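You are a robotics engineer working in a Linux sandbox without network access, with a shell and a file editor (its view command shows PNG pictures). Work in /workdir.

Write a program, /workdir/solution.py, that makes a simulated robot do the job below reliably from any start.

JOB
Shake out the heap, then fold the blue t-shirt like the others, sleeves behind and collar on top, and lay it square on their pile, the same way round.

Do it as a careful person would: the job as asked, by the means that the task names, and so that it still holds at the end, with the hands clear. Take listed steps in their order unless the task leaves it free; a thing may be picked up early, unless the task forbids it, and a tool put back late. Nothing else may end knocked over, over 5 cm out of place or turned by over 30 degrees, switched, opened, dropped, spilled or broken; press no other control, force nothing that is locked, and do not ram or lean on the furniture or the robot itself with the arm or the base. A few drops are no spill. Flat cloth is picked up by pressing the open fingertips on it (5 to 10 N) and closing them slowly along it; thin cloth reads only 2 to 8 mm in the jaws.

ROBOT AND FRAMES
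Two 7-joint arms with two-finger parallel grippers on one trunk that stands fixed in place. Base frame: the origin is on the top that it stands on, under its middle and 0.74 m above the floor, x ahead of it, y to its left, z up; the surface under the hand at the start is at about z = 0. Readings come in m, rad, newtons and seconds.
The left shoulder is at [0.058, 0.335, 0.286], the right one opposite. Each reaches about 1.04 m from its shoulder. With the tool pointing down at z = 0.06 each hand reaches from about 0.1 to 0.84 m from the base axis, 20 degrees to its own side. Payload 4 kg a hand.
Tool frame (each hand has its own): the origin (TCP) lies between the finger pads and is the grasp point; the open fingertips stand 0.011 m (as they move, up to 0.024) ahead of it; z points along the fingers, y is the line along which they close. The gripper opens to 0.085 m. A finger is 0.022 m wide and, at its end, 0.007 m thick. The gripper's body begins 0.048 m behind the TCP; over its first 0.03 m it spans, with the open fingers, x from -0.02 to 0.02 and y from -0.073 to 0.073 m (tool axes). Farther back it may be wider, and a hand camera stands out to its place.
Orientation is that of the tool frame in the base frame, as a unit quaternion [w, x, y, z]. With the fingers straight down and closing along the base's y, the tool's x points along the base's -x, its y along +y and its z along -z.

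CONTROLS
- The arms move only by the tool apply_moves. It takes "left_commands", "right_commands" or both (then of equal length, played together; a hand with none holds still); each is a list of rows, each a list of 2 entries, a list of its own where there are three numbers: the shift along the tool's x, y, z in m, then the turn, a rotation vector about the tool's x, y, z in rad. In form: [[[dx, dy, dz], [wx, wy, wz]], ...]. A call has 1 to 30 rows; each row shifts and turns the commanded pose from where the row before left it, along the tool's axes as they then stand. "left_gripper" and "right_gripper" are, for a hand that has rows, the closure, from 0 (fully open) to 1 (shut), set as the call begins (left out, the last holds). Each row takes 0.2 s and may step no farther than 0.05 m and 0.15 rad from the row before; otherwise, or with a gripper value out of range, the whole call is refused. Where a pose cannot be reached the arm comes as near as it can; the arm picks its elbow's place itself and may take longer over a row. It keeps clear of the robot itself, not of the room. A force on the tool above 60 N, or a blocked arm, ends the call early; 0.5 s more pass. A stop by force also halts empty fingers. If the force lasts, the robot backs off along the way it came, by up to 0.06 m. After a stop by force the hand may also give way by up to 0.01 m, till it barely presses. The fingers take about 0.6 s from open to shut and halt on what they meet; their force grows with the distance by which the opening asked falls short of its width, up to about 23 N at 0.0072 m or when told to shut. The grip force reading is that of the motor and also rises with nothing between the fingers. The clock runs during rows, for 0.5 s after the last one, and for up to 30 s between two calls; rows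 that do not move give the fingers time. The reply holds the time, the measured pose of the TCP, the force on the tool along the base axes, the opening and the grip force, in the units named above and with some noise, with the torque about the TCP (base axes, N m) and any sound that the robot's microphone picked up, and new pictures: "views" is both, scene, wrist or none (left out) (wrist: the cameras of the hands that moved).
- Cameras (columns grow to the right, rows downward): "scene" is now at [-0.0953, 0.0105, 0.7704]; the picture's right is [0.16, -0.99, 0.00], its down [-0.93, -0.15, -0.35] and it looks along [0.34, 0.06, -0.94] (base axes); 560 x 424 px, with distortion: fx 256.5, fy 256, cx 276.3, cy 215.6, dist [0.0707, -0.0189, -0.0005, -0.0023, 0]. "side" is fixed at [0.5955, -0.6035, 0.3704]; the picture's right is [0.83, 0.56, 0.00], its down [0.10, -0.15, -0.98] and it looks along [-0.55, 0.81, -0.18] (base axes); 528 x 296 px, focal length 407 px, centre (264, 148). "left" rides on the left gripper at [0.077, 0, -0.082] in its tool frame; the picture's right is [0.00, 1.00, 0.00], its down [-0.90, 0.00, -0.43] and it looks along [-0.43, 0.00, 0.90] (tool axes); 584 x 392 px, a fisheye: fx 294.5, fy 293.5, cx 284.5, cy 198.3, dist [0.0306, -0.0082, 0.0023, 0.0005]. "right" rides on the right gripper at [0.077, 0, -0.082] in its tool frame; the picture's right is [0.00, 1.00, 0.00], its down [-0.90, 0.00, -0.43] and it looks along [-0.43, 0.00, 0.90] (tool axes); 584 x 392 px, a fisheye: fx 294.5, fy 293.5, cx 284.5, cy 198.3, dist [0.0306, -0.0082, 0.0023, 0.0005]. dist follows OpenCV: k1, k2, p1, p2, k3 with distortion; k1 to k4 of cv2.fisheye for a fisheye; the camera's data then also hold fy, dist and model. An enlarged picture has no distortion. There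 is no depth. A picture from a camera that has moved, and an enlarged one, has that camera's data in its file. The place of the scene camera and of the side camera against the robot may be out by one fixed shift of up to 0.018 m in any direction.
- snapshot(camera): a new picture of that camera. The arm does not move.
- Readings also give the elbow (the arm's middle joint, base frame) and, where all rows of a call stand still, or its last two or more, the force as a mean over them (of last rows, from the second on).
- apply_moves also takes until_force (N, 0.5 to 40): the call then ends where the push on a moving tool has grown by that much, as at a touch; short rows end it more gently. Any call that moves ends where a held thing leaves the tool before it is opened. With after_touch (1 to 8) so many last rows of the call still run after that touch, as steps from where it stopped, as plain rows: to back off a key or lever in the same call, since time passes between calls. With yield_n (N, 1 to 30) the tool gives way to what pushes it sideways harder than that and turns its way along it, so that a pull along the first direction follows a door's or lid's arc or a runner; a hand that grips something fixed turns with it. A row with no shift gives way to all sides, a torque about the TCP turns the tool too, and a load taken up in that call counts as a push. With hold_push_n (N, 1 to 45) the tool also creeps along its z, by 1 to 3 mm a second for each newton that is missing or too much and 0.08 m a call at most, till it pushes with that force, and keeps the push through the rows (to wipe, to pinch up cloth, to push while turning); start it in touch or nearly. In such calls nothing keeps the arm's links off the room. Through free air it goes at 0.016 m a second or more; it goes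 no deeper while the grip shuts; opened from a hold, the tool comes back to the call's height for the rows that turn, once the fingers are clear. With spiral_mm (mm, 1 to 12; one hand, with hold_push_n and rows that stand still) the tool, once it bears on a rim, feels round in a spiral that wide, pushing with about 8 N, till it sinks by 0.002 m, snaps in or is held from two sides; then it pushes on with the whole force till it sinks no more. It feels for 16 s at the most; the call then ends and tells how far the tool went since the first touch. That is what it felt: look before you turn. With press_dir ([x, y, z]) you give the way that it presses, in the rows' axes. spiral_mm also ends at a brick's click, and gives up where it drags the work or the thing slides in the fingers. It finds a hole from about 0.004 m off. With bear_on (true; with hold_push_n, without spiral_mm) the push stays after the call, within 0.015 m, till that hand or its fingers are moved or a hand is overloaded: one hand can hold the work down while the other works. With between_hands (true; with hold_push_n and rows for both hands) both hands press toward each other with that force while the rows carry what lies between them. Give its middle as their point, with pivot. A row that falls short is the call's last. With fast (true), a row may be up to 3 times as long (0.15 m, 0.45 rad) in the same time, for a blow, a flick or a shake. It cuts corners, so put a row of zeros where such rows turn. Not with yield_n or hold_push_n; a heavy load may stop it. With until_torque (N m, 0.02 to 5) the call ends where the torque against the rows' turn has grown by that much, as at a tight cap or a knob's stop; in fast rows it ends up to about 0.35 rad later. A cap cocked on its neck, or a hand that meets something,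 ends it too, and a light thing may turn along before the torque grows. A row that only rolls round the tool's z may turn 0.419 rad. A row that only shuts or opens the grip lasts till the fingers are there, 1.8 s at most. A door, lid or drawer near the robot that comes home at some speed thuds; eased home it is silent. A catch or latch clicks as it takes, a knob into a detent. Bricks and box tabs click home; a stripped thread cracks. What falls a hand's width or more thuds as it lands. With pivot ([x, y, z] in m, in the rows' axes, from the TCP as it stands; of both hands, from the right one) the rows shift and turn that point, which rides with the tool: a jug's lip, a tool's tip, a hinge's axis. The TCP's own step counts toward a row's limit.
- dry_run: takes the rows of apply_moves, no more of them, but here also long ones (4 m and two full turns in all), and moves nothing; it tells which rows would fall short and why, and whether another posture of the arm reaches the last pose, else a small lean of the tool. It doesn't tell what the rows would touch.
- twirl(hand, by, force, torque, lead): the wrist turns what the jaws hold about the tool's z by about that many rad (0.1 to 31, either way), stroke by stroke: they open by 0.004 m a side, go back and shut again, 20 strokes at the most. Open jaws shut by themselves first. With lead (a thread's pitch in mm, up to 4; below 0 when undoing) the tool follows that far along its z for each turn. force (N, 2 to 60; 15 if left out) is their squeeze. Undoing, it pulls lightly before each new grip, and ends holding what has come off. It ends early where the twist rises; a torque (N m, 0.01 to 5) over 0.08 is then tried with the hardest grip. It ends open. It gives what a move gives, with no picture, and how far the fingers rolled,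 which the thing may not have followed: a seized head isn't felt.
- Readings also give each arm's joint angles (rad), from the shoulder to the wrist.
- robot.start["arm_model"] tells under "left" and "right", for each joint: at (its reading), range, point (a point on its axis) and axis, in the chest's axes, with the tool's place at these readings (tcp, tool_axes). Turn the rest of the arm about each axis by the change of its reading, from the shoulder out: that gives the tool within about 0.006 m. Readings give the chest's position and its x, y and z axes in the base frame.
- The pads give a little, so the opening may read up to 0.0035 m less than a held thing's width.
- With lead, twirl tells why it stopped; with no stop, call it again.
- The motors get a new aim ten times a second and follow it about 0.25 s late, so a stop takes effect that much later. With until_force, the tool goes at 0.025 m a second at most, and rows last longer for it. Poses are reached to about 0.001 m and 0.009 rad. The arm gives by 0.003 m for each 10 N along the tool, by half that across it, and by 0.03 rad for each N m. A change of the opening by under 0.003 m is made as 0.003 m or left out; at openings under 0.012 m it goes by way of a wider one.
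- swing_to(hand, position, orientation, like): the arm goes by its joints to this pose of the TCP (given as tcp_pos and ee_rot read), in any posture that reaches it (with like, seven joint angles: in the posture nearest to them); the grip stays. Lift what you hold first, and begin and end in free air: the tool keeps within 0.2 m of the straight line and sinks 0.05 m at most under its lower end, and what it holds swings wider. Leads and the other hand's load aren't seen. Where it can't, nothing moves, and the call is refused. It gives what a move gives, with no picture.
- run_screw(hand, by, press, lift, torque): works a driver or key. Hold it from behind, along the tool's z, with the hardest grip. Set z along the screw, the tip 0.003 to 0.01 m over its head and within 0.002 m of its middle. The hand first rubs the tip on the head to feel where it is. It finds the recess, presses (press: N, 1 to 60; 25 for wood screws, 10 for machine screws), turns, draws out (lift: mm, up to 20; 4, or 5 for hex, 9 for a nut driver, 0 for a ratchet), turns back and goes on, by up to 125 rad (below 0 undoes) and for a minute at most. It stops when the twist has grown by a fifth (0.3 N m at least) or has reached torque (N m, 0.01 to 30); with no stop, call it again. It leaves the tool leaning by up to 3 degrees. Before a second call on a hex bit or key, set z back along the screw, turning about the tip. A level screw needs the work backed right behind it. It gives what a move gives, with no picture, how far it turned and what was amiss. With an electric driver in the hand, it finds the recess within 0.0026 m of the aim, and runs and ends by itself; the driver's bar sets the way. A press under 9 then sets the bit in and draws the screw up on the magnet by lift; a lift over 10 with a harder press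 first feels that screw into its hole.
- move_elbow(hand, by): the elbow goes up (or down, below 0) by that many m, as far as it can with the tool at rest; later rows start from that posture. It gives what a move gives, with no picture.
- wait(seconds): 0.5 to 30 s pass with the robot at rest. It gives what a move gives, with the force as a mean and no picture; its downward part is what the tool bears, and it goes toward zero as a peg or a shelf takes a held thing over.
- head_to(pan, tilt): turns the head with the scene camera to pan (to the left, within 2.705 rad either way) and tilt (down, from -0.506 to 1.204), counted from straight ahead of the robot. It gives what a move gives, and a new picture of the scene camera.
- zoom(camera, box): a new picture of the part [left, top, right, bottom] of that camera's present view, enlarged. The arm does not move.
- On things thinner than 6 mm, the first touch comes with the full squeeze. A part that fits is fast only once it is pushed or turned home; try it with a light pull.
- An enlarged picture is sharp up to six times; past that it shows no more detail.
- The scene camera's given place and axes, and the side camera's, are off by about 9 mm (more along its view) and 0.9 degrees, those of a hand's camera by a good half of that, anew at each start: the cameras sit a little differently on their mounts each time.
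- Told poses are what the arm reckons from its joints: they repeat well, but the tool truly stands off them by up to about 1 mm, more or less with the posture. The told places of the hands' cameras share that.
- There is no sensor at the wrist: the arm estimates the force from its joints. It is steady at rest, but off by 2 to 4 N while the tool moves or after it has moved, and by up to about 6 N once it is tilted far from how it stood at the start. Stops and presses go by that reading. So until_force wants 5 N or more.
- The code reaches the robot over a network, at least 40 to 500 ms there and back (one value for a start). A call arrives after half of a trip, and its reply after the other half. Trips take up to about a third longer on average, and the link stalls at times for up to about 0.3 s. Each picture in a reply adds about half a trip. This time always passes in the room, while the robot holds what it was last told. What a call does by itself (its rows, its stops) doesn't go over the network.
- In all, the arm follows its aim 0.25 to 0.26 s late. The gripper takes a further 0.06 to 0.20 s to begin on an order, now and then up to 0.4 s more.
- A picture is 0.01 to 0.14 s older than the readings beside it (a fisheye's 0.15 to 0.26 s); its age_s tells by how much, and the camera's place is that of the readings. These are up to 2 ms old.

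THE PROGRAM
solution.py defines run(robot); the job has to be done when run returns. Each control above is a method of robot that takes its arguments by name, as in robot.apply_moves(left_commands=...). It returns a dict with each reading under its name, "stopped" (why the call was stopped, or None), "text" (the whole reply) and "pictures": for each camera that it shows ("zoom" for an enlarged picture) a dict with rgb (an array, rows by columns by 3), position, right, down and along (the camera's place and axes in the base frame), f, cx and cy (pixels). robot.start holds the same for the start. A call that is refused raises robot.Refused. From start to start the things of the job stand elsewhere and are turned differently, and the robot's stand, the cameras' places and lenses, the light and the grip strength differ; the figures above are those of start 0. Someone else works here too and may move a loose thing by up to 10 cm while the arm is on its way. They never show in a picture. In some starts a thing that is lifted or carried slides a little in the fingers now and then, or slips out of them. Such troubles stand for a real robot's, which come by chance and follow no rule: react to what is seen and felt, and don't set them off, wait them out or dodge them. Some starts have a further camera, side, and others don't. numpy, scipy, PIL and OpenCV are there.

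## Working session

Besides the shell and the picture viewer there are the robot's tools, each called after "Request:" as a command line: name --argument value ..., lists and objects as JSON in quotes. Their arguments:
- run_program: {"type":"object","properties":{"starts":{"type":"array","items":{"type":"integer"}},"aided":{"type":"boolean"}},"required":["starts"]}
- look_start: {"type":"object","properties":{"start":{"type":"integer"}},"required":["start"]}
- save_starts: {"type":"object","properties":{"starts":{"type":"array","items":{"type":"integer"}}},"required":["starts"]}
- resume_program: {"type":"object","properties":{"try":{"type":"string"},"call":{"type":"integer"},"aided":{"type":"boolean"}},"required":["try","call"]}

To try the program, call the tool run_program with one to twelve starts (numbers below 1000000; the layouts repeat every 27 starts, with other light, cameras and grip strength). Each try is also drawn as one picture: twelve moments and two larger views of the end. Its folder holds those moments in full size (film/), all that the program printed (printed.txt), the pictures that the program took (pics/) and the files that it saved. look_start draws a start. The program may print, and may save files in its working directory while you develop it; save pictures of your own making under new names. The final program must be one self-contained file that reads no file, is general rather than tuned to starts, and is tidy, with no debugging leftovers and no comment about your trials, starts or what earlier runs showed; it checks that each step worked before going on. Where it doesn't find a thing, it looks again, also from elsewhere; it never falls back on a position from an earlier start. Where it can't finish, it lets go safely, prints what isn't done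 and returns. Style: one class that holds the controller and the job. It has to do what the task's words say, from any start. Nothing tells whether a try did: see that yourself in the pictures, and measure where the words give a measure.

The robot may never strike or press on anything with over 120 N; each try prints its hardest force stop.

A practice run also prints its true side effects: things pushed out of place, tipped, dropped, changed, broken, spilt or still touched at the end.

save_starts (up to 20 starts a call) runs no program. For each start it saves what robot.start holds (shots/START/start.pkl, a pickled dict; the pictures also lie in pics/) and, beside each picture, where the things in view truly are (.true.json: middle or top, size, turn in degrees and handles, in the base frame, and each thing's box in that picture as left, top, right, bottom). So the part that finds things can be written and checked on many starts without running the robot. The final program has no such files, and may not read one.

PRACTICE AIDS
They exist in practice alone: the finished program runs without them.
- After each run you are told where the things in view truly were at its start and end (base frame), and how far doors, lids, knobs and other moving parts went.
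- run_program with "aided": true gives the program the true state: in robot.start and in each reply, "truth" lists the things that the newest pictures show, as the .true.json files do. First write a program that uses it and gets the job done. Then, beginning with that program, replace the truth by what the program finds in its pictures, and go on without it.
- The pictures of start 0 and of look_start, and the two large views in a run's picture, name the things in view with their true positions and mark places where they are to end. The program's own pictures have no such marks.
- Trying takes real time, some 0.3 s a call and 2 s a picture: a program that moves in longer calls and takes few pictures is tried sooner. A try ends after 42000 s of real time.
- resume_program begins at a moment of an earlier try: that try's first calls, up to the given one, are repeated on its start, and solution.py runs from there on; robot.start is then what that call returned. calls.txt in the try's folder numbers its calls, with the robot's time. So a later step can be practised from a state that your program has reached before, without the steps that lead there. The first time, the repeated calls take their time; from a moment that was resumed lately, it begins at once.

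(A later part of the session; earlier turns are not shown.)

View /tmp/b.png

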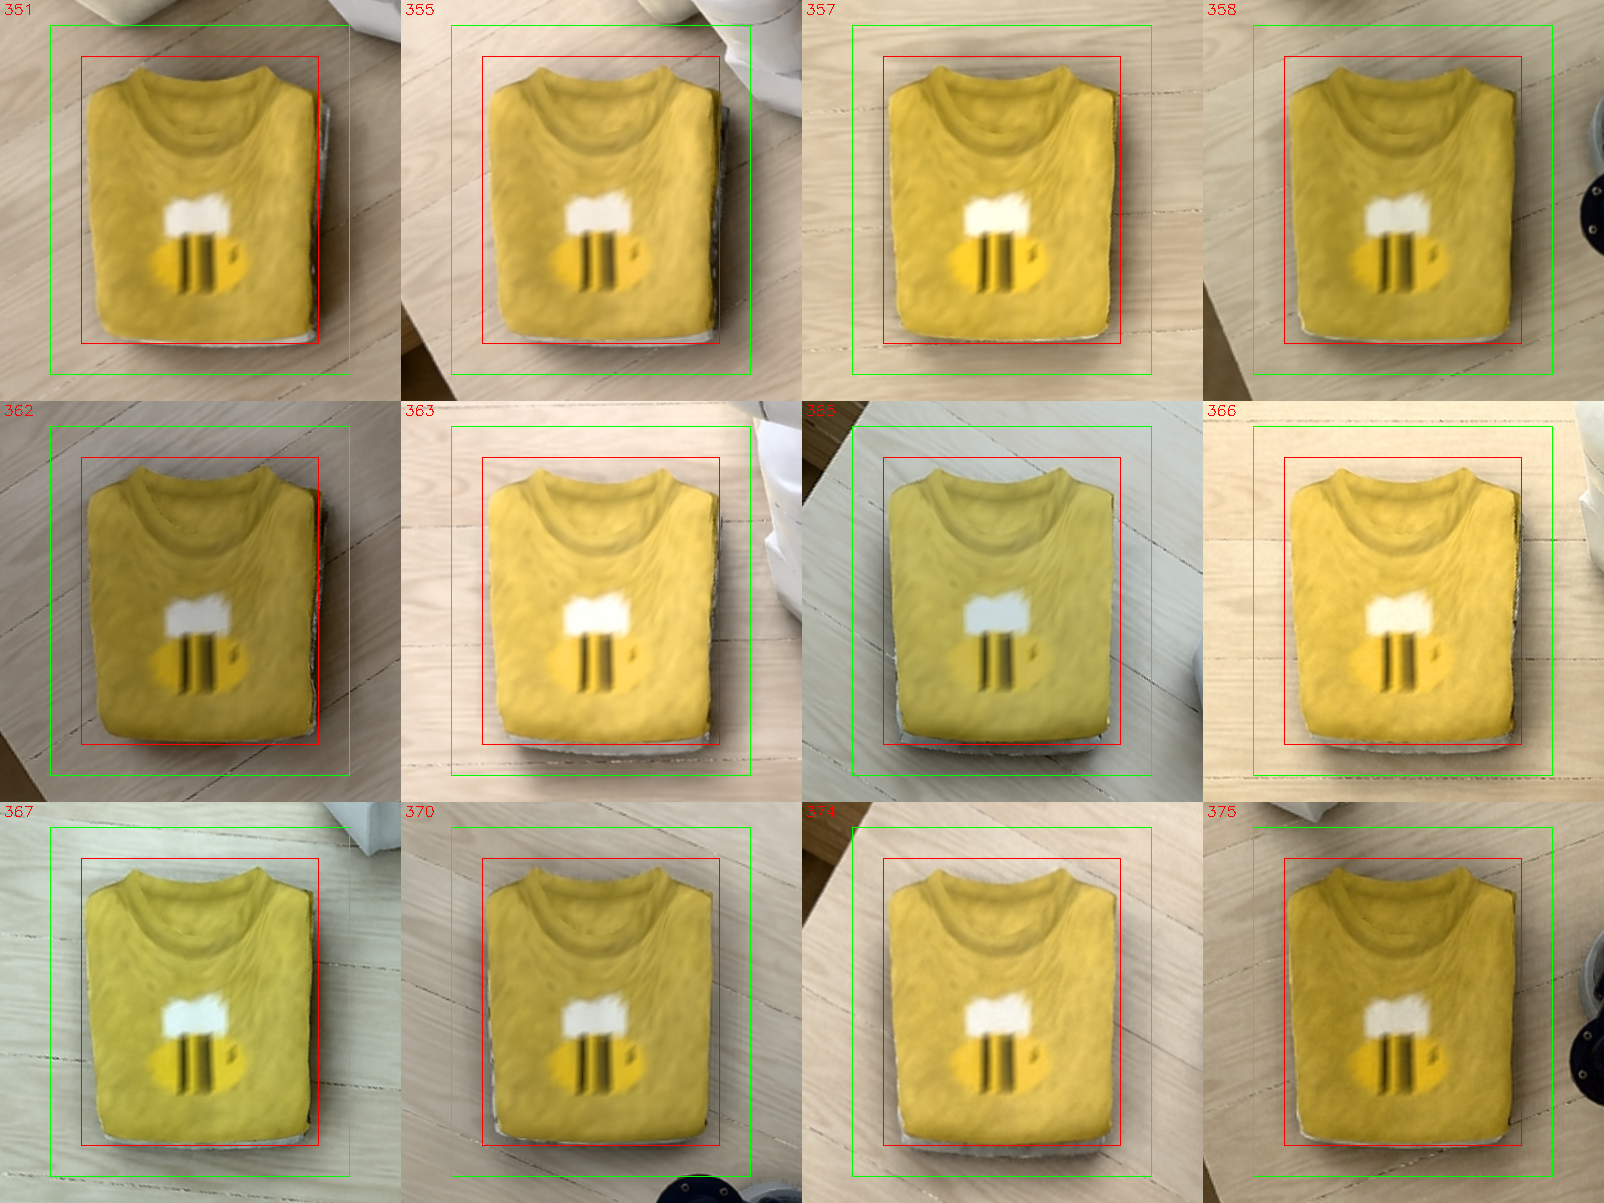

